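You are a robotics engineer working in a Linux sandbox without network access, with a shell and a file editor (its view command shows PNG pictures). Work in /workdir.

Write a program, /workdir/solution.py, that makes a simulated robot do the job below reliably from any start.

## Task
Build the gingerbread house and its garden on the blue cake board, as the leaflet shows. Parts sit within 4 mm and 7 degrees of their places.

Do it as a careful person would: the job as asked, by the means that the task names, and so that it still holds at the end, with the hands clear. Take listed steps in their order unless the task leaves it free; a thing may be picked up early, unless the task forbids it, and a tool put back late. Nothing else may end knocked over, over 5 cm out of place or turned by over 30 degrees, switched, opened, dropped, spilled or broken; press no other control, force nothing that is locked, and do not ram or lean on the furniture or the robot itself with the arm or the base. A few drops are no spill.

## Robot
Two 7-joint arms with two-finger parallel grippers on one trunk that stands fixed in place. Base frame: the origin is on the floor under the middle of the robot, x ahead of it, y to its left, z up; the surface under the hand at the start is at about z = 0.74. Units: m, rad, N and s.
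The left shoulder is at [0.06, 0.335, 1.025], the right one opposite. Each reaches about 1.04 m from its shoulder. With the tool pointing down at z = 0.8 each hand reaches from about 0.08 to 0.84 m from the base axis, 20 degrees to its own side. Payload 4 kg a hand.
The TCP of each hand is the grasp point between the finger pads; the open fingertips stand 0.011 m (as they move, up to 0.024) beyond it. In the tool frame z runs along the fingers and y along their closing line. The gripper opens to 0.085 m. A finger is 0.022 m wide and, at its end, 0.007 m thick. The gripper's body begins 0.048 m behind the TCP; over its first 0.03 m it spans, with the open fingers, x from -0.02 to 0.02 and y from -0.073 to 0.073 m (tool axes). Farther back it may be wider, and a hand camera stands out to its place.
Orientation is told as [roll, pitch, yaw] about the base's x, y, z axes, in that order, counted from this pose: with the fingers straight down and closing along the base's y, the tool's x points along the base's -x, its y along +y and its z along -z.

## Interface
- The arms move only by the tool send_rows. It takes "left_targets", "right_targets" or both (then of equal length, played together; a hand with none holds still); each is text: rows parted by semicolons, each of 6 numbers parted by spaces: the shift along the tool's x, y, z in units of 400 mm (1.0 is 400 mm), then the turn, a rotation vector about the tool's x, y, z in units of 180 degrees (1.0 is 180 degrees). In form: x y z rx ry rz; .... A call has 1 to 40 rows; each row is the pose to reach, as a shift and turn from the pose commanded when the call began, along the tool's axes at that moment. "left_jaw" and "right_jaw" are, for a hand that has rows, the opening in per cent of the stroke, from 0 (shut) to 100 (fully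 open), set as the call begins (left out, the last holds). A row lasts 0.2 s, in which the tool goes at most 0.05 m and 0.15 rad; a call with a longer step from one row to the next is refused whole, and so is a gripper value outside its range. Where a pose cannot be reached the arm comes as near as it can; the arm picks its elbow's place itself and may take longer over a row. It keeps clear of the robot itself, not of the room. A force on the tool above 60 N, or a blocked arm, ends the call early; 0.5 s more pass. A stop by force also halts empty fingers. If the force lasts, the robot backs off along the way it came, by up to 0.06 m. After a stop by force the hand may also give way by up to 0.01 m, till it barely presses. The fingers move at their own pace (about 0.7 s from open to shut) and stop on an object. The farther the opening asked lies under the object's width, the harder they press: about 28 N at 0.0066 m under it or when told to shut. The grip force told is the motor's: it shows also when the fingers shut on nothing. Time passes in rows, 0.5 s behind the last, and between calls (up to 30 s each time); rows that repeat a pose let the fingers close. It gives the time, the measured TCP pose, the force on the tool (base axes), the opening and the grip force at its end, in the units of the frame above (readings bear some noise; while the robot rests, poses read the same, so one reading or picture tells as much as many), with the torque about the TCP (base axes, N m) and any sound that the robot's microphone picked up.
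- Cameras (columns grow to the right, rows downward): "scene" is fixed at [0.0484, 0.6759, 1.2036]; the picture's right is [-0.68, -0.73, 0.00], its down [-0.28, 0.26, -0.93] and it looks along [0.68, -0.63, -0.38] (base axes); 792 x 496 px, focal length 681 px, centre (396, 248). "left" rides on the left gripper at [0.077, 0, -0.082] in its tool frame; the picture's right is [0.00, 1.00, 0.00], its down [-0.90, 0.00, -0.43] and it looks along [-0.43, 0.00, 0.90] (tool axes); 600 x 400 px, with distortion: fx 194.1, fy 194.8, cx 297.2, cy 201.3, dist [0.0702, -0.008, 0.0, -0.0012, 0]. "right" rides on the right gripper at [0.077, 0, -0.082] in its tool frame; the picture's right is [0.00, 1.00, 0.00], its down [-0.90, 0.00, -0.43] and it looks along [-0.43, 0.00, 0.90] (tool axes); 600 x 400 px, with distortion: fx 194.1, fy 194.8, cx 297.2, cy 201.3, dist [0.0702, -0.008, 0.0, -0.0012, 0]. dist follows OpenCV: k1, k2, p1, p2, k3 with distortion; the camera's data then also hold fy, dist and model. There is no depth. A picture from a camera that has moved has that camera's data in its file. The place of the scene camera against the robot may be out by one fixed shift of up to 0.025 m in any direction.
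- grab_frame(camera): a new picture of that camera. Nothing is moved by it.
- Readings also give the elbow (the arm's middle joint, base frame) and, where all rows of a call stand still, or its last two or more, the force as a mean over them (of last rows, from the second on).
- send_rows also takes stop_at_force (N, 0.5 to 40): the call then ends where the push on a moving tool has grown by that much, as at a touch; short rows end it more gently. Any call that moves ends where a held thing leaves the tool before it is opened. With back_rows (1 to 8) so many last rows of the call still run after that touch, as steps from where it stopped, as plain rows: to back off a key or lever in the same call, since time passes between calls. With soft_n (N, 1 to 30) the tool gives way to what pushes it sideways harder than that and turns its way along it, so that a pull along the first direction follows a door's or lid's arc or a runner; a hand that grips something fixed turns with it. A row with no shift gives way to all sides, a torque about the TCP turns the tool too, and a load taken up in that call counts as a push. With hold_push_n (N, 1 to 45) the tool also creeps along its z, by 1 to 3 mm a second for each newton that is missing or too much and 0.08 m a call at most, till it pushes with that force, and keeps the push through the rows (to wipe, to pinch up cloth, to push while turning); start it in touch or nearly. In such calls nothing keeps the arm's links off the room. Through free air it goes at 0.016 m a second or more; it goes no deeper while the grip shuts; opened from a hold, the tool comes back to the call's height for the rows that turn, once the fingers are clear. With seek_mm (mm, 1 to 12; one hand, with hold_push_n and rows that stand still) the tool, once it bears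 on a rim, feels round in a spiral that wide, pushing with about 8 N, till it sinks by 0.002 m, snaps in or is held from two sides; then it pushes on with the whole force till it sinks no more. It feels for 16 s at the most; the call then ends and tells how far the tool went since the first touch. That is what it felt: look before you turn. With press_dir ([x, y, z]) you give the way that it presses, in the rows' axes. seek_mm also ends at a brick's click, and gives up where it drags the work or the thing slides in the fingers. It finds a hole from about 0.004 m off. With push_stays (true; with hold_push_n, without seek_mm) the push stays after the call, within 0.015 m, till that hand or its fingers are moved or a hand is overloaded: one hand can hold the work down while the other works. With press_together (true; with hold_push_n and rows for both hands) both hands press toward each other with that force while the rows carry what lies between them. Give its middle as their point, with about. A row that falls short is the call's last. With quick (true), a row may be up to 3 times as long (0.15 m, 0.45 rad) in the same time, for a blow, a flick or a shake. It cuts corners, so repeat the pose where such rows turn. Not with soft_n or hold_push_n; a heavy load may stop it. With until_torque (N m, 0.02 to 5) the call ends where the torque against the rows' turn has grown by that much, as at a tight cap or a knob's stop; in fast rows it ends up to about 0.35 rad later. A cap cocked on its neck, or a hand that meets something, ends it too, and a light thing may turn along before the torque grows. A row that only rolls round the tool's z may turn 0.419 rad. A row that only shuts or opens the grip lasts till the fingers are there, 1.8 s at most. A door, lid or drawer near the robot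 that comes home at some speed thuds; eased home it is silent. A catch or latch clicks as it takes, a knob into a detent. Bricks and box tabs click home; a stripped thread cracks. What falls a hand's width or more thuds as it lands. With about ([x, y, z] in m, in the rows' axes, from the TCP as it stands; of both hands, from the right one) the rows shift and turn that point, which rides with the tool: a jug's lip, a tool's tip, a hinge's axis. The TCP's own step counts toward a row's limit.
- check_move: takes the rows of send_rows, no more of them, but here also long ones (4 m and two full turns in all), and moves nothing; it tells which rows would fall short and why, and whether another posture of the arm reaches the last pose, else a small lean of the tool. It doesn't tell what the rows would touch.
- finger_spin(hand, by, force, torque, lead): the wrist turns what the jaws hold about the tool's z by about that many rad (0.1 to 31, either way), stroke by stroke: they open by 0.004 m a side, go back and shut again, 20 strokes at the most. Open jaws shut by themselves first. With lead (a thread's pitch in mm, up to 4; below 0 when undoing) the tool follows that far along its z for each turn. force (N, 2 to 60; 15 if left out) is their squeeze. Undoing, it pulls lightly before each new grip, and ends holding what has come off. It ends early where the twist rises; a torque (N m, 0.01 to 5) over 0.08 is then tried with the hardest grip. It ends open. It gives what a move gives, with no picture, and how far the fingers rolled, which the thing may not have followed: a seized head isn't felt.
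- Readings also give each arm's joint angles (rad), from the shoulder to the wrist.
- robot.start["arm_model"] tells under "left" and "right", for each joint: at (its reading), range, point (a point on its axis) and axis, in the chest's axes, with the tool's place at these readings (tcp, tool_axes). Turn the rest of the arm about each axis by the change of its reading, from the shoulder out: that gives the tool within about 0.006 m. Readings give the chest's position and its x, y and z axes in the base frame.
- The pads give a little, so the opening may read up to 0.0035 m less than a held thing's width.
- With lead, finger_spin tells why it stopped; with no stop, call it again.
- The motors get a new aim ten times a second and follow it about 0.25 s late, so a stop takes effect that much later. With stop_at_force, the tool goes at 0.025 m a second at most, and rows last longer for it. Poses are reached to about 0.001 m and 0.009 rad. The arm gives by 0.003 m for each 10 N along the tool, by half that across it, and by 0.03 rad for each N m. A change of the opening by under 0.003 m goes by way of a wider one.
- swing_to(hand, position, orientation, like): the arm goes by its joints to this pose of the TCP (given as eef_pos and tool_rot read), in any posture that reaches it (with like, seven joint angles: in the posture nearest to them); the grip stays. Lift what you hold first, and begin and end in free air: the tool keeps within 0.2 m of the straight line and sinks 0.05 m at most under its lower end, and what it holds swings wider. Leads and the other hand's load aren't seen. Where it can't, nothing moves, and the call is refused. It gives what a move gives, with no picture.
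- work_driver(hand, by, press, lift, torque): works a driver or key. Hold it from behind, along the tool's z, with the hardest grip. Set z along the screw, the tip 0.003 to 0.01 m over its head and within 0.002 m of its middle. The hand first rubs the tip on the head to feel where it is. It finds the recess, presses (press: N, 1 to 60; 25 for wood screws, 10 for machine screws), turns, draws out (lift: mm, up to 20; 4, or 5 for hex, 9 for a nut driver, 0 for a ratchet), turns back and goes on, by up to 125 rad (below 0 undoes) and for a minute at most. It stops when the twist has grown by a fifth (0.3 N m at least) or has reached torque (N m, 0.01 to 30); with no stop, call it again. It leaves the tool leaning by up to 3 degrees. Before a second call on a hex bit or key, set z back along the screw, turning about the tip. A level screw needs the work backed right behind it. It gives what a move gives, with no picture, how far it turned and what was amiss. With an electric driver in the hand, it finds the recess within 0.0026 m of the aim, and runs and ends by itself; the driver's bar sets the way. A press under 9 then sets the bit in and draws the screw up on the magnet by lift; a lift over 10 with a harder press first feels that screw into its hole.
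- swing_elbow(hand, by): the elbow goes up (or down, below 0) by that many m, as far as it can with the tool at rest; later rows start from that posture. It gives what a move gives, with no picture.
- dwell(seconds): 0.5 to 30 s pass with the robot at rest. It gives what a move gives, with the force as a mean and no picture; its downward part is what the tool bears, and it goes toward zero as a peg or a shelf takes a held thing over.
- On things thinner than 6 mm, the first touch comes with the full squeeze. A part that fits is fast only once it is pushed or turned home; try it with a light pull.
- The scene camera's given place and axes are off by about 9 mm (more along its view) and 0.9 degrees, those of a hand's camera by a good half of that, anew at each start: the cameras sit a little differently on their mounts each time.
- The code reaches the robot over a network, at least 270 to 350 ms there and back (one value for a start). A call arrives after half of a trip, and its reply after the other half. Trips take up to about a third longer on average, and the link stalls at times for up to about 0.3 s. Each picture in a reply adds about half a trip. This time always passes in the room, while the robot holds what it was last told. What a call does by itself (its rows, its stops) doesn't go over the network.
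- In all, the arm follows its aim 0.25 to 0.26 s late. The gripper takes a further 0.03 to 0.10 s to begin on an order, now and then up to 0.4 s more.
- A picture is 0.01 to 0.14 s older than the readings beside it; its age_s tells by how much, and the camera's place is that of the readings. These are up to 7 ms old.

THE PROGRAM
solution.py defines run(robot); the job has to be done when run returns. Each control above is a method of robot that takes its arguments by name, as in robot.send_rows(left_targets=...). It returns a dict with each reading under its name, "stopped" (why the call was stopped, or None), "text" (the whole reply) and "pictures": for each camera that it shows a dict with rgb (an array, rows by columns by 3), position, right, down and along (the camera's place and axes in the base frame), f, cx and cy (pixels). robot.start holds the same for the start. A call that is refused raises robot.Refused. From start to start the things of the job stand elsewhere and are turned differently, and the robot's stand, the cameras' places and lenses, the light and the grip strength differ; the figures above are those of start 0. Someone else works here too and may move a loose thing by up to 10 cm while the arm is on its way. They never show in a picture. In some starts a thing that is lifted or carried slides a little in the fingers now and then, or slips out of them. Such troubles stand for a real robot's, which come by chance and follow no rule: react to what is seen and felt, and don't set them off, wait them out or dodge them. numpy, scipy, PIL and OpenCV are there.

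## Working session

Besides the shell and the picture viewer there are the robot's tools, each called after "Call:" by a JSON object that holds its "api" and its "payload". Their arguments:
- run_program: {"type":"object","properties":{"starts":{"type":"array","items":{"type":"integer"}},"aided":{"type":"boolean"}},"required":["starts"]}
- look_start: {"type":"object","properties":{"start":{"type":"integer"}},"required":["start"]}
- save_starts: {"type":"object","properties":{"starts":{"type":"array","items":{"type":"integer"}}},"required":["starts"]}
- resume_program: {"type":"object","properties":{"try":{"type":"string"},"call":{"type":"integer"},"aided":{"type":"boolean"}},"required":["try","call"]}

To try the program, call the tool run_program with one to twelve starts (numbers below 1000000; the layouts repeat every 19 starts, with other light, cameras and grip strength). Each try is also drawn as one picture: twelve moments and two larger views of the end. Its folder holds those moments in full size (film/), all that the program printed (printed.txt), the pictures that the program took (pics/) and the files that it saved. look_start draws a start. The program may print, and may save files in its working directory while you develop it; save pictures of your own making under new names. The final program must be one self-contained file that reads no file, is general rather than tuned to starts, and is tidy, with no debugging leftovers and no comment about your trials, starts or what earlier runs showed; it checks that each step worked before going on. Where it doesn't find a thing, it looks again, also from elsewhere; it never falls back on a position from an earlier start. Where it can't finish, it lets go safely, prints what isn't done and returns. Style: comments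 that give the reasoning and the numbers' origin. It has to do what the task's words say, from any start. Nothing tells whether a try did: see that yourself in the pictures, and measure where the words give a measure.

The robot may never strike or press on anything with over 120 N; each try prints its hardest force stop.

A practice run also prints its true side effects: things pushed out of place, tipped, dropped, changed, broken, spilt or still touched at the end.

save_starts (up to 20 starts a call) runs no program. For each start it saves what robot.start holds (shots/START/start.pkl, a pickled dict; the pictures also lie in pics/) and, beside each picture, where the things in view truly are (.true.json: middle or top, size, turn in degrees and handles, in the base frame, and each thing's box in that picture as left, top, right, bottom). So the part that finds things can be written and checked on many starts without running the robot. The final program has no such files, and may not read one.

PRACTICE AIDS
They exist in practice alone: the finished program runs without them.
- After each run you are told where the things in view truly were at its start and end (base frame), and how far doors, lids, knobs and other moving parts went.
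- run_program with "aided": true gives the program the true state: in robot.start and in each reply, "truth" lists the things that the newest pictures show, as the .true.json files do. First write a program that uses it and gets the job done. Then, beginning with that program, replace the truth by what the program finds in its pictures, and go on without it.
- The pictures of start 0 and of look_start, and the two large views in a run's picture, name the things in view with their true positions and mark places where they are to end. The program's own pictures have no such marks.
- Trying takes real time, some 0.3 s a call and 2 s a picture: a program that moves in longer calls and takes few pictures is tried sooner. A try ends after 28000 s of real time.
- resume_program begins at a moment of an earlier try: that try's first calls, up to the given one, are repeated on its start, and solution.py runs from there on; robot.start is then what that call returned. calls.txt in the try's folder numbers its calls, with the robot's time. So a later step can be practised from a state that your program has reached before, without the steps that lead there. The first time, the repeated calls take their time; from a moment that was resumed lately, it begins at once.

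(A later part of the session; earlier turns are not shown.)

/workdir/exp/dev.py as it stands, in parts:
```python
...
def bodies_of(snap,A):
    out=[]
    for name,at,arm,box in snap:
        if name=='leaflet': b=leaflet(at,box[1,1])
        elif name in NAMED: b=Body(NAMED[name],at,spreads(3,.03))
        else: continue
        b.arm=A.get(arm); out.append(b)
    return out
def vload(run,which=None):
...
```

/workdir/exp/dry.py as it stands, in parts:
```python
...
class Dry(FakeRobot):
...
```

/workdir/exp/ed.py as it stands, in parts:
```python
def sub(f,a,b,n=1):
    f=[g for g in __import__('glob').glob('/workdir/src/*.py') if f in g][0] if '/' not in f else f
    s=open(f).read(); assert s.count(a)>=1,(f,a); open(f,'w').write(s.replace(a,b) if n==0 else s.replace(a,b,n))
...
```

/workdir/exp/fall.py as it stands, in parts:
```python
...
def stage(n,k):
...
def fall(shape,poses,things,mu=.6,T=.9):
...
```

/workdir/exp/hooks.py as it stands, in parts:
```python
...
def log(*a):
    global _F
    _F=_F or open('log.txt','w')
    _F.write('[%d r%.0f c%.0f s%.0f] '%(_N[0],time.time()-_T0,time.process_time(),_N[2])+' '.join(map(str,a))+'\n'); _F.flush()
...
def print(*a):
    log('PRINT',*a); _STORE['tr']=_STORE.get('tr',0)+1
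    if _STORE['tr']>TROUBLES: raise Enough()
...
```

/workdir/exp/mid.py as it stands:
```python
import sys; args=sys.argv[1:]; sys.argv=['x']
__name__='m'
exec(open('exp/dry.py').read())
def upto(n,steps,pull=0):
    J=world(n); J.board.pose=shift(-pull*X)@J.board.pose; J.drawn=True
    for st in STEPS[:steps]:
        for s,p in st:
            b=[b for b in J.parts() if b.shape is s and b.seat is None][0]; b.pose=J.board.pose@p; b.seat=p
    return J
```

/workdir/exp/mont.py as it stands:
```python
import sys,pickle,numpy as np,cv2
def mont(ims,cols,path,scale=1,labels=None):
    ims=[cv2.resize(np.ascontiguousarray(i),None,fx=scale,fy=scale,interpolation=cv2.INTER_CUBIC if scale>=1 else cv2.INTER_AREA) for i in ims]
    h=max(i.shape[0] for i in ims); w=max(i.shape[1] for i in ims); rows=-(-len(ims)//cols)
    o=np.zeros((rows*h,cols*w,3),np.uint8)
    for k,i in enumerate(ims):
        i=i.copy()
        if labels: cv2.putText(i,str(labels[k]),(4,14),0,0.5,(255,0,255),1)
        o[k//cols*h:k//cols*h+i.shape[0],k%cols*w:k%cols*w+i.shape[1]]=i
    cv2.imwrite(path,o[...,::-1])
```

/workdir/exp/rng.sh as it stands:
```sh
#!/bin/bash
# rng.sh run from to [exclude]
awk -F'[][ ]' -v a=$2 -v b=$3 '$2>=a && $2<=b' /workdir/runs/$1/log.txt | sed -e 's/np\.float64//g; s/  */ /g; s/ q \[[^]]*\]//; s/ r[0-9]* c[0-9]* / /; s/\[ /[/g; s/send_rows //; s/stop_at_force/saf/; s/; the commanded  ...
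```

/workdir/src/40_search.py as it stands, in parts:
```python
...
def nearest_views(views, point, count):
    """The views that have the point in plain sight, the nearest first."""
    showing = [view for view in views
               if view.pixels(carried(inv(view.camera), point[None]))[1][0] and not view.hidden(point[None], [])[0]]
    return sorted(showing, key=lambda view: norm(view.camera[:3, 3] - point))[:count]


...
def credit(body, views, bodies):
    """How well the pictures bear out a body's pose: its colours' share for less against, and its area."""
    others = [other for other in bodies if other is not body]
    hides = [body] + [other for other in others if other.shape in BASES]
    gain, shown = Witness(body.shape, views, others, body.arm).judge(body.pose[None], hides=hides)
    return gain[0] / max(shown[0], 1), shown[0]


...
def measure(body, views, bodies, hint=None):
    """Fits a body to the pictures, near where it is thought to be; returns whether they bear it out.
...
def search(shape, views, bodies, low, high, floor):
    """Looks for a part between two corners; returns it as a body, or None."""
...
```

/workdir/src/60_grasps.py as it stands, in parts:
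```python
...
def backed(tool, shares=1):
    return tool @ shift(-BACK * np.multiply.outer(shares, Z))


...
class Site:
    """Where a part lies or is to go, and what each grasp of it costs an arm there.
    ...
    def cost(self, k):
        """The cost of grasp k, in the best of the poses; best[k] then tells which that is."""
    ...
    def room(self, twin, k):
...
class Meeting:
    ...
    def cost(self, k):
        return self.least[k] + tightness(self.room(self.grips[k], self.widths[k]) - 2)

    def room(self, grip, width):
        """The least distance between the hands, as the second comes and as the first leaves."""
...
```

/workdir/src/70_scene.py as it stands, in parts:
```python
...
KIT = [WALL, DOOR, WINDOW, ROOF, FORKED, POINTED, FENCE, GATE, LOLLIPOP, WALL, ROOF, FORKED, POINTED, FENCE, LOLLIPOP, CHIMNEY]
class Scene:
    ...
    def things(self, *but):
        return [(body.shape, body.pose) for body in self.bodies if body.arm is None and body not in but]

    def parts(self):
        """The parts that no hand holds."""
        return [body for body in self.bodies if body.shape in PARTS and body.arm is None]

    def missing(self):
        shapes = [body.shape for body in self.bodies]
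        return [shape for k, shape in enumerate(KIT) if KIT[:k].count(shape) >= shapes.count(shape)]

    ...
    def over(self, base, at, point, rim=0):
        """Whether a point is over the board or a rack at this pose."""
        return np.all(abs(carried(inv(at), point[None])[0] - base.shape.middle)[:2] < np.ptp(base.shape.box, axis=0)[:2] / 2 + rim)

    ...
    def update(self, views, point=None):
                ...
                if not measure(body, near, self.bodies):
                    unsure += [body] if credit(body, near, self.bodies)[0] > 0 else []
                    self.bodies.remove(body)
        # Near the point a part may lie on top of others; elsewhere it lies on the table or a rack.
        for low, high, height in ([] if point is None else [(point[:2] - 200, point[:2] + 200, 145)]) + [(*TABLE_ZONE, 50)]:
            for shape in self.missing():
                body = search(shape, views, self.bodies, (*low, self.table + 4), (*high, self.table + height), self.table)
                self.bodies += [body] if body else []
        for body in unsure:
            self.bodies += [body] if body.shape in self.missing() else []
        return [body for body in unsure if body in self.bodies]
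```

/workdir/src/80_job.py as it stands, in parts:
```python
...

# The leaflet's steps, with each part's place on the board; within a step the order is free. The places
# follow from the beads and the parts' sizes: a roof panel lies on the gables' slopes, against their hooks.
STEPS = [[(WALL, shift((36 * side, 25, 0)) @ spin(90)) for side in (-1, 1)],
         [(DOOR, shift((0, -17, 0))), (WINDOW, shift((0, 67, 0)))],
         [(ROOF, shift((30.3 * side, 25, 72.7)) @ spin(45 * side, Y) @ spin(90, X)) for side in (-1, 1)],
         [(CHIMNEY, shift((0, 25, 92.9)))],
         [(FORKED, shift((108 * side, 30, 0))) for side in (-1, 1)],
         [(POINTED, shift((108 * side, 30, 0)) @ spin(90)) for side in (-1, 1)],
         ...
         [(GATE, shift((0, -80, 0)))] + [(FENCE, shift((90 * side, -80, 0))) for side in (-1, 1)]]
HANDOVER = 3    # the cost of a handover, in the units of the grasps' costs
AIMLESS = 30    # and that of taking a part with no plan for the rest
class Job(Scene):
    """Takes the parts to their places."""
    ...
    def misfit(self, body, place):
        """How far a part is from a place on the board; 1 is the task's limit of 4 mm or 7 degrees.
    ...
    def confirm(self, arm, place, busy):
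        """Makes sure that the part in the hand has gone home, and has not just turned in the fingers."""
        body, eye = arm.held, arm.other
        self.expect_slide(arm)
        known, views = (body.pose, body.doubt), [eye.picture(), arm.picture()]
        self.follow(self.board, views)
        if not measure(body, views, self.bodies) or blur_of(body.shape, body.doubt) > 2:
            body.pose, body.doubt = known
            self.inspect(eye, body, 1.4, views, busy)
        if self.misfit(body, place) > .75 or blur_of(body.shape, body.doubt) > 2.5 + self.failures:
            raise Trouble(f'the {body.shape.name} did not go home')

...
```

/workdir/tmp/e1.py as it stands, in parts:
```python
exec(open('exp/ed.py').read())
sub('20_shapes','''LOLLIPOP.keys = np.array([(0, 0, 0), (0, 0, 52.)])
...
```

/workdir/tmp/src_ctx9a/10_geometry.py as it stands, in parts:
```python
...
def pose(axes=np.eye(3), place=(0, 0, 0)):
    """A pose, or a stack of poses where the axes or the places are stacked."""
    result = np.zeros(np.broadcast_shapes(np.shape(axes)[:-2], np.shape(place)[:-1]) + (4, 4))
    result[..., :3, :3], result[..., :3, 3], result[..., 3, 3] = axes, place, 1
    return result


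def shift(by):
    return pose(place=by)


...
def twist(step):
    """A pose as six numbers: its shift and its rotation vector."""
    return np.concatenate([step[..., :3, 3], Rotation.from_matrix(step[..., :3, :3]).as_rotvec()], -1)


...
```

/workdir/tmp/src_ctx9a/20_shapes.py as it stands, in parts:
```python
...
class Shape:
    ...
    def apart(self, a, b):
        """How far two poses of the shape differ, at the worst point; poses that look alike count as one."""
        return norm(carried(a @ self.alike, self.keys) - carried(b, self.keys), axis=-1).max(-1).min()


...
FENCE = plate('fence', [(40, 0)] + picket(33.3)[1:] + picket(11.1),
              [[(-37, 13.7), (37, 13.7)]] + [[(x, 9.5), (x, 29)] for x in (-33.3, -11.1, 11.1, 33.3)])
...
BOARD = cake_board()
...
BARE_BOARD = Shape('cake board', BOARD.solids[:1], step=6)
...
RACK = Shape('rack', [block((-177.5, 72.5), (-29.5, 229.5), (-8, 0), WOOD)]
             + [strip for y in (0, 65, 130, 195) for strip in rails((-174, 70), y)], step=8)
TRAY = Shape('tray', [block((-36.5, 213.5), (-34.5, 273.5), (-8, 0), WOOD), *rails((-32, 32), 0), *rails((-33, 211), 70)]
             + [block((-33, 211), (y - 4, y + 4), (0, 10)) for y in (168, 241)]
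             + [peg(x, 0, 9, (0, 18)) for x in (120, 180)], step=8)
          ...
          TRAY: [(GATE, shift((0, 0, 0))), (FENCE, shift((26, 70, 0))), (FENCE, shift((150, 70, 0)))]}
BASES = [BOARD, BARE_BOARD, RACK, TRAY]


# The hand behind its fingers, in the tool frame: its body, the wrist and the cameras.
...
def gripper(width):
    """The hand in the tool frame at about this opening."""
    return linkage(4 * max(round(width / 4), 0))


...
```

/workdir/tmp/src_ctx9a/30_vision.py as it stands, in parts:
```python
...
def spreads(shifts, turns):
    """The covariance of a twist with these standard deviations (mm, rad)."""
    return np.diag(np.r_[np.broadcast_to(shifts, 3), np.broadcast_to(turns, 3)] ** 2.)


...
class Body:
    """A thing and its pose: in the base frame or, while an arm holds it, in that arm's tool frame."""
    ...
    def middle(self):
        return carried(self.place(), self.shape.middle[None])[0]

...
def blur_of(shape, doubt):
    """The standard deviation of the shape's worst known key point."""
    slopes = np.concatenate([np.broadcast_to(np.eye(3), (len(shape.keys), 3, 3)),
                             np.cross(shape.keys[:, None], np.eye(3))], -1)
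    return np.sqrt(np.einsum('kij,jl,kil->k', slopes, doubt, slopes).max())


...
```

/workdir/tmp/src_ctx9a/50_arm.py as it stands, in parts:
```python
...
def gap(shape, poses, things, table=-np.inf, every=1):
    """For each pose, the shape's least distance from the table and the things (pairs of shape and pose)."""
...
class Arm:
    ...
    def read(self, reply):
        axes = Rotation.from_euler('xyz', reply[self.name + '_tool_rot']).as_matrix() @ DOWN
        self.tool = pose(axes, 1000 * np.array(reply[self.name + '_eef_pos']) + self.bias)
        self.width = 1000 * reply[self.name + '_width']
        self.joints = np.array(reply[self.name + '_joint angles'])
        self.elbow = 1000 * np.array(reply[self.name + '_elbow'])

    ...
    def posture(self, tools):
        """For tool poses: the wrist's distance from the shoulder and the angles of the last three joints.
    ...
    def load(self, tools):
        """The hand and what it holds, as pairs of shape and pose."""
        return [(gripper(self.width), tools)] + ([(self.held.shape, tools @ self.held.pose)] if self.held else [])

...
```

```bash
cd /workdir && f() { echo "== $1"; W=170 bash exp/rng.sh 015_start$1 $2 $3 'pic |follow|recount done|ROOM' | grep -v -E '\] \. (left|right) [0-9]+ \['; }; f 8 668 715; f 10 1155 1200; f 10 1235 1275; f 14 990 1030; sed -n 108,135p src/30_vision.py
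```

```text
== 8
[671 s1100] measure forked tree half True [108, 109, 110] moved [0.6 1.1 -1. 0.6 0.5 -0.3] blur 0.60 fit 328 0.73 credit 0.82 4410 (0.9s)
[675 s1110] . right 7 {'saf': 7} [690.4 136.6 820.9] F [-0.4, -0.5, 0.4] w 0.0381 
[676 s1111] . right 2 {'saf': 7} [690.5 137.7 819.8] F [-1.0, -0.3, 3.6] w 0.0381 
[677 s1113] . right 6 {'saf': 4} [690.3 137.9 819.8] F [-0.4, -0.1, 0.5] w 0.0381 row 6 (right hand): the force on the tool changed by as much as was asked; the commanded
[679 s1113] measure forked tree half True [111, 112] moved [-0.2 -0.3 -0.9 -0.3 -0.7 -0.4] blur 0.99 fit 163 0.66 credit 0.78 2230 (0.8s)
[680 s1118] PRINT Trouble: the forked tree half did not go home.
[681 s1119] . right 1 {'right_jaw': 0.0} [690.4 134.6 848. ] F [-0.1, 0.2, -1.1] w 0.0381 
[681 s1119] PUT right forked tree half [-108. 30. 0.]
[685 s1121] measure forked tree half True [113, 114] moved [-1.3 0. 0. 0.2 0.6 0.5] blur 0.80 fit 198 0.59 credit 0.72 2626 (2.0s)
[690 s1132] measure forked tree half True [113, 114, 115] moved [-1.2 -0.2 -0.1 -0. 0.4 0.5] blur 0.58 fit 275 0.66 credit 0.74 3595 (0.7s)
[692 s1139] . right 7 {'saf': 7} [690.7 135.8 819.8] F [0.5, 0.0, 0.3] w 0.0381 
[693 s1140] . right 2 {'saf': 7} [690.3 136.4 816.6] F [0.2, 0.1, 0.3] w 0.0381 
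[694 s1142] . right 5 {'saf': 4} [690.5 136.4 813.6] F [-1.0, 0.0, 2.1] w 0.0381 
[696 s1142] measure forked tree half True [116, 117] moved [0.6 -0.3 -1.1 -0.3 -1.2 -0.2] blur 1.26 fit 100 0.60 credit 0.81 1634 (1.6s)
[696 s1142] RELEASE forked tree half 0.28 [0.6 -0.6 -0.7 -0.3 -1.1 0.1]
[697 s1146] . right 1 {'right_jaw': 61.18} [690.7 136.2 811.1] F [-0.1, 0.1, -1.0] w 0.0524 
[700 s1149] measure forked tree half True [118, 119] moved [-0.9 -0.6 -0.2 0. 0.9 -0. ] blur 0.91 fit 205 0.64 credit 0.92 1704 (1.2s)
[700 s1149] put SITS forked tree half 0.37 [-0.3 -1.1 -0.9 -0.3 -0.1 0. ] (11.8s)
[700 s1149] choose pointed tree half 2.8 left (0.4s)
[700 s1149] choose pointed tree half 3.4 left (0.4s)
[700 s1149] TAKE left pointed tree half w7.0 at [5. -0. 102.] z [-0.38 0. -0.92] y [0. 1. 0.] lean 22 wider ((0.0),) [703. 418. 795.]
[701 s1157] . left 1 {'left_jaw': 18.82} [644. 265.3 809.4] F [-0.1, 0.1, -1.4] w 0.0161 
[714 s1177] measure pointed tree half True [121] moved [0.4 -0.4 -0. -0.1 0. -0.9] blur 1.56 fit 138 0.73 credit 0.74 372 (0.2s)
== 10
[1155 s1837] measure fence True [183, 184] moved [-0.9 0.2 0.7 0.7 -0.1 0. ] blur 0.69 fit 146 0.90 credit 0.82 3186 (1.0s)
[1158 s1842] measure fence True [183, 184, 185] moved [-0.7 0.4 0.5 1.2 0.2 0.3] blur 0.49 fit 260 0.90 credit 0.76 5637 (0.7s)
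[1160 s1849] . right 7 {'saf': 7} [700. 46.6 806.7] F [0.4, -0.1, 0.2] w 0.0069 
[1161 s1850] . right 3 {'saf': 7} [699.7 46.8 800.7] F [-0.3, 1.5, -0.4] w 0.0069 
[1162 s1851] . right 5 {'saf': 4} [700.4 46.9 801. ] F [0.6, -1.4, -0.9] w 0.0069 row 3 (right hand): the force on the tool changed by as much as was asked; the commanded
[1164 s1851] measure fence True [186, 187] moved [0.4 0.6 -0.4 -0.1 -0.2 0. ] blur 0.84 fit 131 0.82 credit 0.77 2517 (0.8s)
[1165 s1856] PRINT Trouble: the fence did not go home.
[1166 s1857] . right 1 {'right_jaw': 0.0} [698.3 47.9 831.7] F [0.2, 0.6, 0.9] w 0.0069 
[1166 s1857] PUT right fence [-90. -80. 0.]
[1172 s1862] measure fence True [188, 189] moved [-0.2 0. -1.2 0.1 -0. -0.1] blur 0.70 fit 165 0.89 credit 0.81 3121 (0.8s)
[1177 s1869] measure fence True [188, 189, 190] moved [0.1 0.1 -1.2 -0.1 0.2 0.1] blur 0.53 fit 286 0.88 credit 0.79 4969 (0.8s)
[1181 s1878] . right 7 {'saf': 7} [698.9 47. 803.5] F [-0.5, 0.4, -0.3] w 0.0069 
[1182 s1879] . right 2 {'saf': 7} [699.3 47.2 800.6] F [-0.5, -0.6, 0.5] w 0.0069 
[1183 s1881] . right 5 {'saf': 4} [699.9 47.5 797.7] F [0.4, -1.3, 1.6] w 0.0069 
[1185 s1881] measure fence True [191, 192] moved [0.4 0.3 -0.8 -0.1 0.2 0.4] blur 0.94 fit 128 0.85 credit 0.76 1890 (0.8s)
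[1185 s1881] RELEASE fence 0.10 [0.2 0.1 -0.2 -0.1 0.5 0.2]
[1186 s1884] . right 1 {'right_jaw': 23.53} [699.3 47.8 796.5] F [0.2, 0.7, -0.1] w 0.0201 
[1189 s1887] measure fence True [193, 194] moved [0.6 0.4 -0.5 0.7 -0.7 -0.4] blur 0.88 fit 189 0.87 credit 0.86 2294 (0.4s)
[1189 s1887] put SITS fence 0.29 [0.8 0.6 -0.7 0.6 -0.2 -0.2] (8.8s)
[1198 s1903] measure gate True [195] moved [-1.5 -2.7 -0.5 -1.4 1.1 0. ] blur 1.47 fit 40 0.70 credit 0.75 2908 (0.4s)
== 10
[1236 s1963] measure gate True [199, 200, 201] moved [0.2 -0.4 0.3 -0.2 0.6 0.4] blur 0.81 fit 86 0.85 credit 0.74 2460 (0.7s)
[1240 s1971] . right 7 {'saf': 7} [624.2 45.6 804.8] F [0.5, 0.1, -0.7] w 0.0402 
[1241 s1973] . right 3 {'saf': 7} [623.4 45.5 799.3] F [-1.7, -0.5, 1.7] w 0.0402 
[1242 s1974] . right 5 {'saf': 4} [623.5 45.6 799.1] F [-1.5, 0.2, 0.8] w 0.0402 row 5 (right hand): the force on the tool changed by as much as was asked; the commanded 
[1244 s1974] measure gate True [202, 203] moved [-0.3 -1.4 -1.9 0.4 0.6 -0.9] blur 1.37 fit 47 0.77 credit 0.77 2898 (0.7s)
[1245 s1979] PRINT Trouble: the gate did not go home.
[1246 s1980] . right 1 {'right_jaw': 0.0} [621.2 45.3 829.5] F [0.0, 0.1, 0.3] w 0.0402 
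[1246 s1980] PUT right gate [0. -80. 0.]
[1256 s1992] measure gate True [204, 205] moved [-0.2 1.2 1.6 -0.1 -0.7 1. ] blur 1.05 fit 70 0.90 credit 0.77 2312 (0.8s)
[1265 s2005] measure gate True [204, 205, 206] moved [-0.3 1.1 1.6 -0.1 -0.1 0.7] blur 0.79 fit 89 0.89 credit 0.78 2431 (0.7s)
[1269 s2013] . right 7 {'saf': 7} [622.4 44.7 802.1] F [0.5, -0.5, 1.0] w 0.0402 
[1270 s2014] . right 2 {'saf': 7} [622.5 44.1 796.8] F [0.1, -0.4, 0.5] w 0.0402 
[1271 s2016] . right 5 {'saf': 4} [622.3 44.5 794.6] F [-0.7, -0.5, 2.4] w 0.0402 
[1273 s2016] measure gate True [207, 208] moved [0.7 -0.6 -0.7 -0.4 -1.4 -0.8] blur 1.91 fit 50 0.64 credit 0.72 2835 (1.4s)
[1273 s2016] RELEASE gate 0.44 [1.4 -0.9 -0.5 -0.4 -1.9 -1.3]
[1274 s2020] . right 1 {'right_jaw': 61.18} [622.8 44.2 792.9] F [-0.7, 0.3, -0.1] w 0.052 
== 14
[991 s1710] measure fence True [160, 161, 162] moved [0.6 -0.2 -0.1 -0.1 -0.2 0.2] blur 0.52 fit 266 0.85 credit 0.76 4592 (0.7s)
[995 s1719] . right 7 {'saf': 7} [510.2 125.6 803.2] F [-0.3, -0.6, -0.4] w 0.0073 
[996 s1721] . right 3 {'saf': 7} [510.5 125. 802. ] F [-0.6, -1.1, 6.1] w 0.0073 
[997 s1723] . right 9 {'saf': 4} [510.9 122.8 798.2] F [1.4, 1.6, 1.2] w 0.0073 row 8 (right hand): the force on the tool changed by as much as was asked; the commanded p
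[999 s1723] measure fence True [163, 164] moved [1.9 0.1 -0.1 -0.1 -4.2 0.7] blur 0.98 fit 133 0.85 credit 0.80 1852 (0.7s)
[1000 s1728] PRINT Trouble: the fence did not go home.
[1001 s1729] . right 1 {'right_jaw': 0.0} [510.3 124.3 832.1] F [0.8, 0.0, -0.4] w 0.0073 
[1001 s1729] PUT right fence [-90. -80. 0.]
[1015 s1747] measure fence True [165, 166] moved [0.1 -0.7 0.4 -0.8 -0.1 -0.7] blur 0.69 fit 165 0.85 credit 0.76 2263 (0.8s)
[1022 s1759] measure fence True [165, 166, 167] moved [-0.2 -0.1 1.2 -0.1 -0.5 -0.5] blur 0.57 fit 282 0.84 credit 0.79 3923 (0.7s)
[1026 s1768] . right 7 {'saf': 7} [509.6 124. 802.1] F [0.1, -0.1, 0.7] w 0.0073 
[1027 s1770] . right 2 {'saf': 7} [511.1 123.2 797.7] F [3.0, -0.7, 0.5] w 0.0073 
[1028 s1772] . right 5 {'saf': 4} [511.3 124.1 795.4] F [0.2, 0.1, 0.0] w 0.0073 row 5 (right hand): the force on the tool changed by as much as was asked; the commanded 
[1030 s1772] measure fence True [168, 169] moved [-0.7 0.3 -0.6 -0.1 0. 0.2] blur 1.04 fit 144 0.65 credit 0.79 1630 (1.5s)
[1030 s1772] RELEASE fence 0.16 [-0.4 0.4 -0.3 -0. -0. 0.3]
    def rays(self, pixels):
        """The lines of sight of pixels, as unit vectors in the base frame."""
        lens = self.arm.lens
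        matrix = np.array([(lens['f'], 0, lens['cx']), (0, lens['fy'], lens['cy']), (0, 0, 1)])
        flat = cv2.undistortPoints(np.array(pixels, float).reshape(-1, 1, 2), matrix, np.array(lens['dist']))[:, 0]
        return unit(np.c_[flat, np.ones(len(flat))]) @ self.camera[:3, :3].T

    def unexplained(self, bodies):
        """The pixels that neither a hand nor one of the bodies covers; the board and racks cover nothing."""
        rows, columns = self.rgb.shape[:2]
        grid = np.mgrid[1.5:columns:4, 1.5:rows:4].T
        eye, far = self.camera[:3, 3], None
        covered = np.zeros(grid.shape[:2], np.uint8)
        for shape, at in self.hands + [(body.shape, body.place(self)) for body in bodies if body.shape not in BASES]:
            if (shape, at.tobytes()) not in self.covers:
                far = eye + 1200 * self.rays(grid) if far is None else far
                self.covers[shape, at.tobytes()] = shape.blocks(carried(inv(at), eye[None])[0], carried(inv(at), far))
            covered |= self.covers[shape, at.tobytes()].reshape(covered.shape)
        covered = cv2.dilate(cv2.resize(covered, (columns, rows), interpolation=cv2.INTER_NEAREST), np.ones((5, 5)))
        return (covered == 0) & (self.rgb.max(-1) > 40)

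    def hidden(self, points, bodies, hands=True):
        """Which points (base frame) lie behind one of the bodies or a hand."""
        eye = self.camera[:3, 3]
        result = np.zeros(len(points), bool)
        for shape, at in self.hands * hands + [(body.shape, body.place(self)) for body in bodies]:
            back = inv(at)
            result[~result] = shape.blocks(carried(back, eye[None])[0], carried(back, points[~result]))
```

```bash
cd /workdir && cat > tmp/cnt.py <<'EOF'
exec(open('exp/fall.py').read())
from collections import Counter
C=Counter(); tot=0
for n in (0,1,2,3,4,7,12,17):
    last=None
    for k,at in pickle.load(open(f'tmp/fall_{n}.pkl','rb')):
        if k!=last: J,b=stage(n,k); last=k
        b.pose=at; tot+=1; m=b.middle()
        if m[2]>800: C[b.shape.name[:7],k>=6,bool(J.over(J.board,J.board.pose,m)),int(m[2]//20*20)]+=1
print(tot,sum(C.values())); 
for k,v in sorted(C.items(),key=str): print(k,v)
EOF
OMP_NUM_THREADS=1 python tmp/cnt.py; sed -n 1,100p src/30_vision.py
```

```text
754 32
('chimney', True, True, 860) 1
('door ga', False, True, 800) 5
('fence', True, True, 800) 1
('pointed', True, True, 840) 1
('roof pa', False, False, 800) 1
('roof pa', False, True, 800) 5
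('roof pa', False, True, 820) 10
('roof pa', False, True, 840) 1
('window ', False, True, 800) 4
('window ', False, True, 820) 2
('window ', False, True, 840) 1

# -------------------------------------------------------------------------------------- vision

# The hand camera in the tool frame, as its pictures give it; the true mount is found at each start.
MOUNT = shift((76.8, 0, -81.4)) @ turn((-.3486, -.3486, 1.5413))
PIXEL = .6      # scatter of one edge point; thrice what is seen, since neighbours err alike


def spreads(shifts, turns):
    """The covariance of a twist with these standard deviations (mm, rad)."""
    return np.diag(np.r_[np.broadcast_to(shifts, 3), np.broadcast_to(turns, 3)] ** 2.)


def seen_from(at, doubt):
    """The covariance of a twist at this pose, as that of a twist at the origin."""
    axes = at[:3, :3]
    change = np.block([[axes, np.cross(at[:3, 3], axes.T).T], [0 * axes, axes]])
    return change @ doubt @ change.T


class Body:
    """A thing and its pose: in the base frame or, while an arm holds it, in that arm's tool frame."""

    def __init__(self, shape, at, doubt=spreads(5, .05)):
        self.shape, self.pose, self.doubt, self.arm, self.seat = shape, at, doubt, None, None

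    def place(self, view=None):
        """Its pose in the base frame, now or in a view."""
        if self.arm is None:
            return self.pose
        return (view.tools[self.arm] if view else self.arm.tool) @ self.pose

    def middle(self):
        return carried(self.place(), self.shape.middle[None])[0]

    def loosen(self, shifts, turns):
        """Allows for its having moved by so much about its middle."""
        self.doubt = seen_from(shift(self.shape.middle), spreads(shifts, turns))


def white_of(rgb):
    """The camera's colour cast, from the bright grey pixels (mostly the table)."""
    pixels = rgb[::4, ::4].reshape(-1, 3).astype(float)
    grey = pixels[(pixels.min(1) > 120) & (pixels.max(1) < 245) & (np.ptp(pixels, axis=1) < 40)]
    return np.median(grey / grey[:, :1], axis=0) if len(grey) > 500 else np.full(3, np.nan)


def looks_of(rgb):
    """How much each pixel has each look (0 to 255), by colour ratios that shade hardly changes."""
    r, g, b = np.moveaxis(rgb + 8, -1, 0)
    warm, rich = np.log(r / g), np.log(r / b)
    maps = np.zeros((PLAIN + 1,) + r.shape, np.float32)
    maps[RED] = ramp(warm - .3 * rich, .35, .6)
    maps[GREEN] = ramp(warm, .18, -.05) * ramp(rich - warm, .35, .55)
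    brown = ramp(rich, .25, .5) * ramp(warm, .05, .15) * (1 - maps[RED]) * (1 - maps[GREEN])
    # Biscuit and wood lie on two near curves; this line between them sorts 98 % of their pixels.
    # Beside green, biscuit is blurred into the colour of wood.
    maps[BISCUIT] = brown * np.maximum(ramp(warm + .57 * b / r, .565, .615), cv2.dilate(maps[GREEN], np.ones((5, 5))))
    maps[WOOD] = brown - maps[BISCUIT]
    maps[BLUE] = ramp(-rich, .35, .6)
    maps[WHITE] = ramp(np.abs(rich), .55, .3) * ramp(b, 50, 90)
    maps[ICING] = ramp(cv2.morphologyEx(b, cv2.MORPH_TOPHAT, np.ones((9, 9))), 10, 45)
    maps[PLAIN] = 1
    return (maps * ramp(np.maximum(r, np.maximum(g, b)), 30, 50) * 255).astype(np.uint8)


class View:
    """Where a hand camera stands and how both hands stand in its way; with a picture once it is taken."""

    def __init__(self, arm, tools, widths, rgb=None):
        self.arm, self.tools, self.rgb = arm, tools, rgb
        self.hands = [(gripper(widths[a]), tools[a]) for a in tools]
        self.wobble, self.covers = Body(None, np.eye(4)), {}

    @cached_property
    def looks(self):
        return looks_of((self.rgb / np.nanmedian(self.arm.whites, axis=0)).astype(np.float32))

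    @cached_property
    def likes(self):
        """How far each pixel speaks for each surface; one of no known look, as on a blurred edge, says little."""
        looks = np.moveaxis(self.looks[:PLAIN], 0, -1).astype(np.float32)
        unknown = np.maximum(255 - looks[..., :ICING].sum(-1, keepdims=True), 0)
        return np.minimum(looks @ LIKE.T + .4 * unknown, 255).astype(np.uint8)

    @cached_property
    def features(self):
        points, marks = cv2.SIFT_create().detectAndCompute(cv2.cvtColor(self.rgb, cv2.COLOR_RGB2GRAY), None)
        return np.array([point.pt for point in points]), marks

    @property
    def camera(self):
        return self.tools[self.arm] @ self.arm.mount.pose @ self.wobble.pose

    def pixels(self, points):
        """Pixels of points in the camera frame, and which of them are in the picture."""
        lens = self.arm.lens
        k1, k2, p1, p2, k3 = lens['dist']
        depth = np.maximum(points[..., 2], 1)
        x, y = points[..., 0] / depth, points[..., 1] / depth
```

```bash
cd /workdir && cat > tmp/t.py <<'EOF'
exec(open('exp/dev.py').read())
import glob
def test(run,vs):
    A,V=vload(run,vs); B=V[vs[-1]].bodies; shapes=[b.shape for b in B]
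    for shape in {s for k,s in enumerate(KIT) if KIT[:k].count(s)>=shapes.count(s)}:
        for st in STEPS:
            for s,p in st:
                if s is shape:
                    b=Body(s,B[0].pose@p,spreads(3,.05)); near=nearest_views(list(V.values()),b.middle(),4); t=time.time()
                    r=measure(b,near,B); print(run,vs[0],s.name,r,twist(inv(B[0].pose@p)@b.pose) if r else '',np.round(credit(b,near,B),2),'%.1fs'%(time.time()-t))
test('015_start40',[96,97,98]); test('015_start40',[116,117,118])
import re
for run in sorted(glob.glob('runs/015_*')):
    L=open(run+'/log.txt').read().split('\n')
    for i,l in enumerate(L):
        if 'has slipped' in l:
            vs=[int(m.group(1)) for m in (re.search(r'pic (\d+)',x) for x in L[i:i+200]) if m][:3]; test(run[5:],vs)
EOF
OMP_NUM_THREADS=1 python tmp/t.py
```

```text
015_start40 96 chimney True [-0.07 -0.49 -1.13 -0.02 -0.   -0.  ] [3.15 2.38] 2.9s
015_start40 116 chimney True [-0.18 -0.19 -1.79 -0.01 -0.01  0.01] [ 0.57 24.  ] 0.9s
015_start10 58 roof panel False  [  -0.67 5318.13] 2.4s
015_start10 58 roof panel False  [  -0.97 5247.38] 1.7s
015_start10 82 chimney False  [0. 0.] 0.0s
015_start10 121 pointed tree half False  [0. 0.] 1.5s
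015_start10 121 pointed tree half False  [0. 0.] 0.0s
015_start11 40 window gable False  [  -0.85 2431.81] 1.8s
015_start11 91 forked tree half False  [  -0.71 1267.56] 1.9s
015_start11 91 forked tree half False  [ -0.88 136.18] 1.0s
015_start11 138 pointed tree half False  [-0.8  11.11] 2.2s
015_start11 138 pointed tree half False  [0. 0.] 0.6s
015_start11 165 lollipop False  [0.07 0.59] 1.3s
015_start11 165 lollipop False  [ -1.   261.84] 2.2s
015_start14 84 forked tree half False  [ -0.82 367.51] 0.6s
015_start14 84 forked tree half False  [0. 0.] 0.0s
015_start14 119 pointed tree half False  [0. 0.] 0.5s
015_start14 119 pointed tree half False  [ -0.6  600.76] 1.3s
015_start14 135 lollipop False  [0. 0.] 0.8s
015_start14 135 lollipop False  [ -0.87 278.13] 2.0s
015_start14 183 fence True [ 0.11  0.33 -0.48 -0.02 -0.    0.02] [0.95 1.75] 0.5s
015_start14 183 fence False  [-0.7  48.42] 0.6s
015_start40 38 wall True [ 0.24 -0.17 -0.58 -0.   -0.   -0.01] [0.52 5.2 ] 1.3s
015_start40 38 wall False  [  -0.16 4830.62] 1.9s
015_start40 73 roof panel False  [ -0.81 161.15] 0.9s
015_start40 73 roof panel False  [ -0.99 841.37] 1.4s
015_start40 96 chimney True [-0.07 -0.49 -1.13 -0.02 -0.   -0.  ] [3.15 2.38] 1.2s
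015_start40 186 roof panel False  [0. 0.] 0.9s
015_start40 186 roof panel True [ 0.03 -0.4  -0.   -0.01 -0.    0.01] [ 0.43 17.33] 0.5s
015_start40 340 fence False  [0. 0.] 1.4s
015_start40 340 fence True [ 3.41 -0.34  2.75 -0.01 -0.08 -0.02] [   0.76 1880.96] 0.7s
015_start55 40 wall True [ -2.55 -23.57 -20.27   0.46  -0.02  -0.01] [-0.01 40.6 ] 0.7s
015_start55 40 wall True [ 0.4   0.42 -0.82 -0.01  0.    0.  ] [ 0.9  31.22] 0.6s
015_start55 84 roof panel False  [ -1.04 674.63] 2.3s
015_start55 84 roof panel False  [0. 0.] 1.6s
015_start8 58 roof panel False  [ -0.89 455.67] 0.8s
015_start8 58 roof panel False  [  -0.97 1125.31] 2.1s
015_start8 90 forked tree half False  [-0.62 21.29] 0.8s
015_start8 90 forked tree half False  [0. 0.] 0.0s
015_start8 122 pointed tree half False  [0. 0.] 0.0s
015_start8 122 pointed tree half False  [0. 0.] 0.0s
015_start8 146 lollipop False  [ -0.78 560.8 ] 3.0s
015_start8 146 lollipop True [-38.59 -75.71   4.69  -1.46   0.05  -0.43] [  1.3  684.78] 2.9s
015_start8 193 fence False  [   0.16 2071.86] 2.3s
015_start8 193 fence True [ 1.1   2.38 -0.96  0.03  0.    0.01] [0.56 5.32] 0.4s
```

```bash
cd /workdir && cat > tmp/e.py <<'EOF'
exec(open('exp/ed.py').read())
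s=open('src/80_job.py').read(); i=s.index("# The leaflet's steps"); j=s.index('HANDOVER = 3'); steps=s[i:j]; open('src/80_job.py','w').write(s[:i]+s[j:])
sub('src/20_shapes.py',"BASES = [BOARD, BARE_BOARD, RACK, TRAY]\n","BASES = [BOARD, BARE_BOARD, RACK, TRAY]\n\n"+steps)
f='src/70_scene.py'
sub(f,'''        for body in unsure:
''','''        # Colours hardly tell a part that has fallen into its place from its neighbours there; its edges do.
        for shape, place in sum(STEPS, []):
            at = self.board.pose @ place
            if shape in self.missing() and all(shape.apart(body.pose, at) > 20 for body in self.parts() if body.shape is shape):
                body = Body(shape, at, spreads(3, .05))
                if measure(body, nearest_views(views, body.middle(), 4), self.bodies) and shape.apart(body.pose, at) < 12:
                    self.bodies.append(body)
        for body in unsure:
''')
f='src/80_job.py'
sub(f,'''        if not measure(body, views, self.bodies) or blur_of(body.shape, body.doubt) > 2:
''','''        if not measure(body, views, self.bodies) or blur_of(body.shape, body.doubt) > 2 or self.misfit(body, place) > .75:
''')
EOF
python tmp/e.py; f() { echo "== $1"; W=170 bash exp/rng.sh 015_start$1 $2 $3 'pic |follow|recount done|ROOM' | grep -v -E '\] \. (left|right) [0-9]+ [\[{]'; }; f 55 1270 1660 | grep -v -E 'measure (wall|door|window|forked|pointed|roof|chim|lolli|ball|gate)'
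```

```text
== 55
[1272 s2123] measure fence True [188, 189] moved [-1.7 -0.8 0.5 -0.1 0.1 0.1] blur 0.63 fit 224 0.75 credit 0.84 5781 (0.5s)
[1272 s2123] choose fence 30.8 right (3.1s)
[1276 s2133] TAKE left fence w80.0 at [0. -2. 30.] z [0. 0.26 -0.97] y [1. 0. 0.] lean 16 wider ((0.0),) [617. -178. 766.]
[1287 s2149] measure fence True [191] moved [-1. -1.1 -0.8 -0.6 -0. 0.1] blur 1.03 fit 92 0.71 credit 0.61 1471 (0.2s)
[1295 s2162] take got 79.7 (2.0s)
[1296 s2164] PUT left fence [90. -80. 0.]
[1310 s2184] measure fence True [192, 193] moved [-0.7 0.6 0.4 -1.4 0.4 0.1] blur 0.66 fit 218 0.78 credit 0.63 4045 (0.8s)
[1319 s2196] measure fence True [192, 193, 194] moved [-0.4 1.1 1. -1.3 0.3 0. ] blur 0.57 fit 340 0.82 credit 0.65 4797 (0.8s)
[1319 s2196] PRINT Trouble: the fence cannot be set down as it lies in the hand.
[1320 s2200] choose fence 10.2 right (1.9s)
[1340 s2233] measure fence True [195, 196] moved [0.2 -0.9 -1.6 -0.2 0.1 -0.4] blur 0.57 fit 200 0.83 credit 0.70 5407 (0.8s)
[1340 s2233] TAKE right fence w35.0 at [-3. 10. 17.] z [0.26 -0.97 0. ] y [-0. 0. 1.] lean 56 wider () HANDOVER [541. -213. 819.]
[1353 s2252] measure fence True [198] moved [-1.3 -0.6 0.9 0.2 0.2 0. ] blur 0.97 fit 131 0.85 credit 0.69 3466 (0.2s)
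[1361 s2264] take got 36.2 (2.0s)
[1363 s2268] choose fence 6.2 left (0.4s)
[1381 s2294] measure fence True [199, 200] moved [-0.1 0.9 -0.4 1. -0.3 0.2] blur 0.53 fit 224 0.72 credit 0.71 7531 (0.8s)
[1381 s2294] TAKE left fence w80.0 at [0. -0. 24.] z [0. 0.26 -0.97] y [1. 0. 0.] lean 49 wider () HANDOVER [560. -264. 821.]
[1390 s2305] measure fence True [202] moved [0.2 -0.1 -0.9 0.2 0. -0.2] blur 0.98 fit 63 0.79 credit 0.58 847 (0.2s)
[1398 s2319] take got 80.1 (2.0s)
[1400 s2323] PUT left fence [90. -80. 0.]
[1428 s2360] measure fence True [203, 204] moved [-0. 0.6 1.5 -1.4 0.3 -0.2] blur 0.68 fit 182 0.79 credit 0.59 3652 (0.7s)
[1435 s2369] measure fence True [203, 204, 205] moved [-0.1 1. 2.6 -1.3 0.4 -0.2] blur 0.64 fit 251 0.76 credit 0.58 3921 (0.7s)
[1435 s2369] PRINT Trouble: the fence cannot be set down as it lies in the hand.
[1436 s2374] choose fence 13.5 right (3.4s)
[1453 s2401] measure fence True [206, 207] moved [-0.2 -1.5 -2.6 0.1 -0.2 0.1] blur 0.56 fit 261 0.80 credit 0.63 8188 (0.8s)
[1453 s2401] TAKE right fence w33.0 at [0. 21. 16.] z [-0. -1. -0.] y [0. 0. -1.] lean 59 wider () HANDOVER [586. -364. 814.]
[1462 s2411] measure fence True [209] moved [-0.3 -0.2 1. 0.3 -0.2 0. ] blur 1.04 fit 132 0.90 credit 0.73 3189 (0.2s)
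[1471 s2426] PRINT Trouble: the fingers shut to 36.1 mm on the fence, not 33.0.
[1472 s2427] RECOUNT [587. -363. 814.]
[1490 s2453] measure fence True [210, 212] moved [-0.3 0.1 0.9 -0. -0.5 -0.1] blur 1.51 fit 65 0.65 credit 0.91 244 (0.4s)
[1490 s2453] choose fence 10.2 right (3.4s)
[1490 s2453] PUT left fence [90. -80. 0.]
[1503 s2479] measure fence True [213, 214] moved [0.5 0.1 -1.7 -1. 0.2 -0. ] blur 0.72 fit 170 0.70 credit 0.63 3368 (0.8s)
[1508 s2486] measure fence True [213, 214, 215] moved [0.3 0.6 -1.1 -1.1 0.3 -0. ] blur 0.64 fit 213 0.65 credit 0.63 3465 (1.8s)
[1516 s2499] measure fence True [216, 217] moved [-0.4 -0.7 -0.9 0.8 -0.4 -0. ] blur 0.89 fit 106 0.65 credit 0.63 3294 (1.4s)
[1516 s2499] RELEASE fence 0.47 [-0. -1.2 -1.2 1. -0.1 0. ]
[1520 s2506] audit [218, 219] [('door gable', -0.25, 124)]
[1520 s2506] measure fence True [218, 219] moved [-0.2 1.3 0.4 -1.5 -0.3 0.1] blur 0.81 fit 102 0.82 credit 0.68 2186 (0.4s)
[1520 s2506] put SITS fence 0.23 [-0.2 0.1 -0.8 -0.5 -0.3 0.1] (10.4s)
[1520 s2506] choose gate 4.5 left (1.5s)
[1526 s2521] TAKE left gate w40.0 at [-0. -4. 46.] z [0. 0.26 -0.97] y [1. 0. 0.] lean 15 wider ((0.0),) [548. -150. 771.]
[1541 s2543] take got 39.7 (1.9s)
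[1542 s2546] PUT left gate [0. -80. 0.]
[1563 s2578] RELEASE gate 0.35 [-0.9 0.9 0.5 1.2 0.7 -0.9]
[1567 s2584] put SITS gate 0.35 [-0.9 1.1 -0.1 0.9 0.6 -0.6] (8.4s)
[1578 s2603] measure fence True [229] moved [-0.1 0.8 -1.4 1.6 0. 0.1] blur 0.81 fit 92 0.67 credit 0.84 2808 (0.4s)
[1581 s2606] measure fence True [229, 230] moved [0. 1.4 -1.5 2.3 0.2 0.2] blur 0.56 fit 206 0.61 credit 0.85 5824 (1.2s)
[1581 s2606] choose fence 2.9 right (2.4s)
[1581 s2606] TAKE right fence w7.0 at [16. -0. 44.] z [-0.5 0. -0.87] y [0. 1. 0.] lean 30 wider ((0.0),) [615. -300. 765.]
[1593 s2626] measure fence True [232] moved [-0.1 0. 0.5 -0.1 0. -0.2] blur 1.26 fit 73 0.59 credit 0.96 800 (0.6s)
[1600 s2637] take got 7.0 (2.3s)
[1601 s2639] PUT right fence [-90. -80. 0.]
[1613 s2657] measure fence True [233, 234] moved [-0.6 -0.3 0.6 -1.1 -0.5 0.7] blur 0.89 fit 144 0.77 credit 0.76 1905 (0.8s)
[1618 s2666] measure fence True [233, 234, 235] moved [-0.8 -0.4 -0.1 -1.1 0.3 0.6] blur 0.67 fit 248 0.81 credit 0.75 3093 (0.7s)
[1626 s2678] measure fence True [236, 237] moved [0.3 1. -0.5 2.2 -0.7 0.1] blur 1.08 fit 89 0.83 credit 0.79 1571 (0.8s)
[1626 s2678] RELEASE fence 0.33 [-0.6 0.9 -0.5 2.1 -0.8 -0.1]
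[1630 s2684] measure fence True [238, 239] moved [-0.2 0.1 -0.7 -1.1 1.4 -0.2] blur 0.91 fit 181 0.89 credit 0.84 2002 (0.4s)
[1630 s2684] put SITS fence 0.45 [-0.9 1. -1.2 1.1 0.6 -0.2] (9.0s)
[1630 s2684] RECOUNT [699. 106. 753.]
[1655 s2725] measure fence True [241, 240, 242] moved [0.8 1.3 0.3 0.6 0.7 0. ] blur 0.80 fit 253 0.85 credit 0.72 1796 (0.3s)
[1655 s2725] measure fence True [242, 241] moved [0.5 -0. 0.1 0. -0.1 -0.1] blur 1.34 fit 97 0.84 credit 0.77 619 (0.2s)
[1659 s2746] PRINT All parts sit in their places.
[1659 s2746] SEATS [('wall', 0.24), ('door g', 0.32), ('window', 0.14), ('forked', 0.29), ('forked', 0.27), ('pointe', 0.49), ('pointe', 0.17), ('gate', 0.3), ('fence', 0
[1659 s2746] END; open [] memory MB 359
```

```bash
cd /workdir && cat > tmp/t.py <<'EOF'
exec(open('exp/mid.py').read())
for f in ('state1296','state1320','state1400','state1436','state1490'):
    p=pickle.load(open(f'runs/015_start55/{f}.pkl','rb')); J=Job(Dry(pickle.load(open('runs/009_start0/lens.pkl','rb')))); A={a.name:a for a in J.arms}
    J.bodies=bodies_of(p['bodies'],A); J.board=J.bodies[0]; J.table=p['table']
    b=[b for b in J.bodies if b.arm][0]; a=b.arm; a.held=b; a.width=80
    goals=J.board.pose@STEPS[7][2][1]@FENCE.alike
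    S=Site(a,FENCE,goals,J.things(),J.table,(inv(b.pose)[None],[80]))
    print(f,S.lift,S.cost(0))
    for tw in range(len(goals)):
        T=S.tools[tw,0]; P=np.array([T,backed(T),shift(S.lift)@T])
        if a.posture(P)[0].min()<760: print('  ',T[:3,3].round(),T[:3,2].round(2),np.round(a.posture(P),2).tolist(),round(S.room(tw,0),1),[ (x.name[:6],round(float(gap(gripper(85),backed(T,[0,.3,.6,1]),[(x,at)]).min()),1)) for x,at in J.things() if gap(gripper(85),backed(T,[0,.3,.6,1]),[(x,at)]).min()<6])
print([(b.shape.name,b.pose[:3,3].round(),b.shape.box[1]) for b in J.bodies[:2]])
EOF
OMP_NUM_THREADS=1 python tmp/t.py
```

```text
state1296 [ 0.  0. 35.] 2.22621149402226
   [789. 184. 783.] [ 0.26 -0.04 -0.96] [[665.35, 658.74, 669.22], [0.02, 0.02, 0.02], [0.88, 0.92, 0.94], [-0.09, -0.09, -0.09]] 3.6 [('roof p', 3.6)]
state1320 [ 0.  0. 35.] inf
   [787. 185. 780.] [ 0.28 -0.05 -0.96] [[657.35, 649.59, 661.04], [0.02, 0.02, 0.02], [0.82, 0.86, 0.89], [-0.08, -0.08, -0.08]] 0.0 [('roof p', 0.0)]
state1400 [ 0.  0. 35.] 1.909877588324464
   [791. 184. 778.] [ 0.26 -0.04 -0.97] [[667.21, 660.3, 670.81], [0.02, 0.02, 0.02], [0.88, 0.92, 0.94], [-0.09, -0.09, -0.09]] 4.0 [('roof p', 4.0)]
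state1436 [ 0.  0. 35.] inf
   [789. 184. 775.] [ 0.28 -0.05 -0.96] [[657.96, 649.65, 661.34], [0.02, 0.02, 0.02], [0.81, 0.85, 0.88], [-0.09, -0.09, -0.09]] 0.0 [('cake b', 3.8), ('roof p', 0.0)]
state1490 [ 0.  0. 35.] 3.3360590622365507
   [791. 183. 776.] [ 0.28 -0.04 -0.96] [[662.19, 654.33, 665.66], [0.03, 0.03, 0.02], [0.84, 0.88, 0.9], [-0.09, -0.09, -0.09]] 2.2 [('cake b', 4.7), ('roof p', 2.2)]
[('cake board', array([699., 106., 752.]), array([147.2,  97.3,  13.2])), ('leaflet', array([916.,  64., 740.]), array([230.  , 238.13, 263.  ]))]
```

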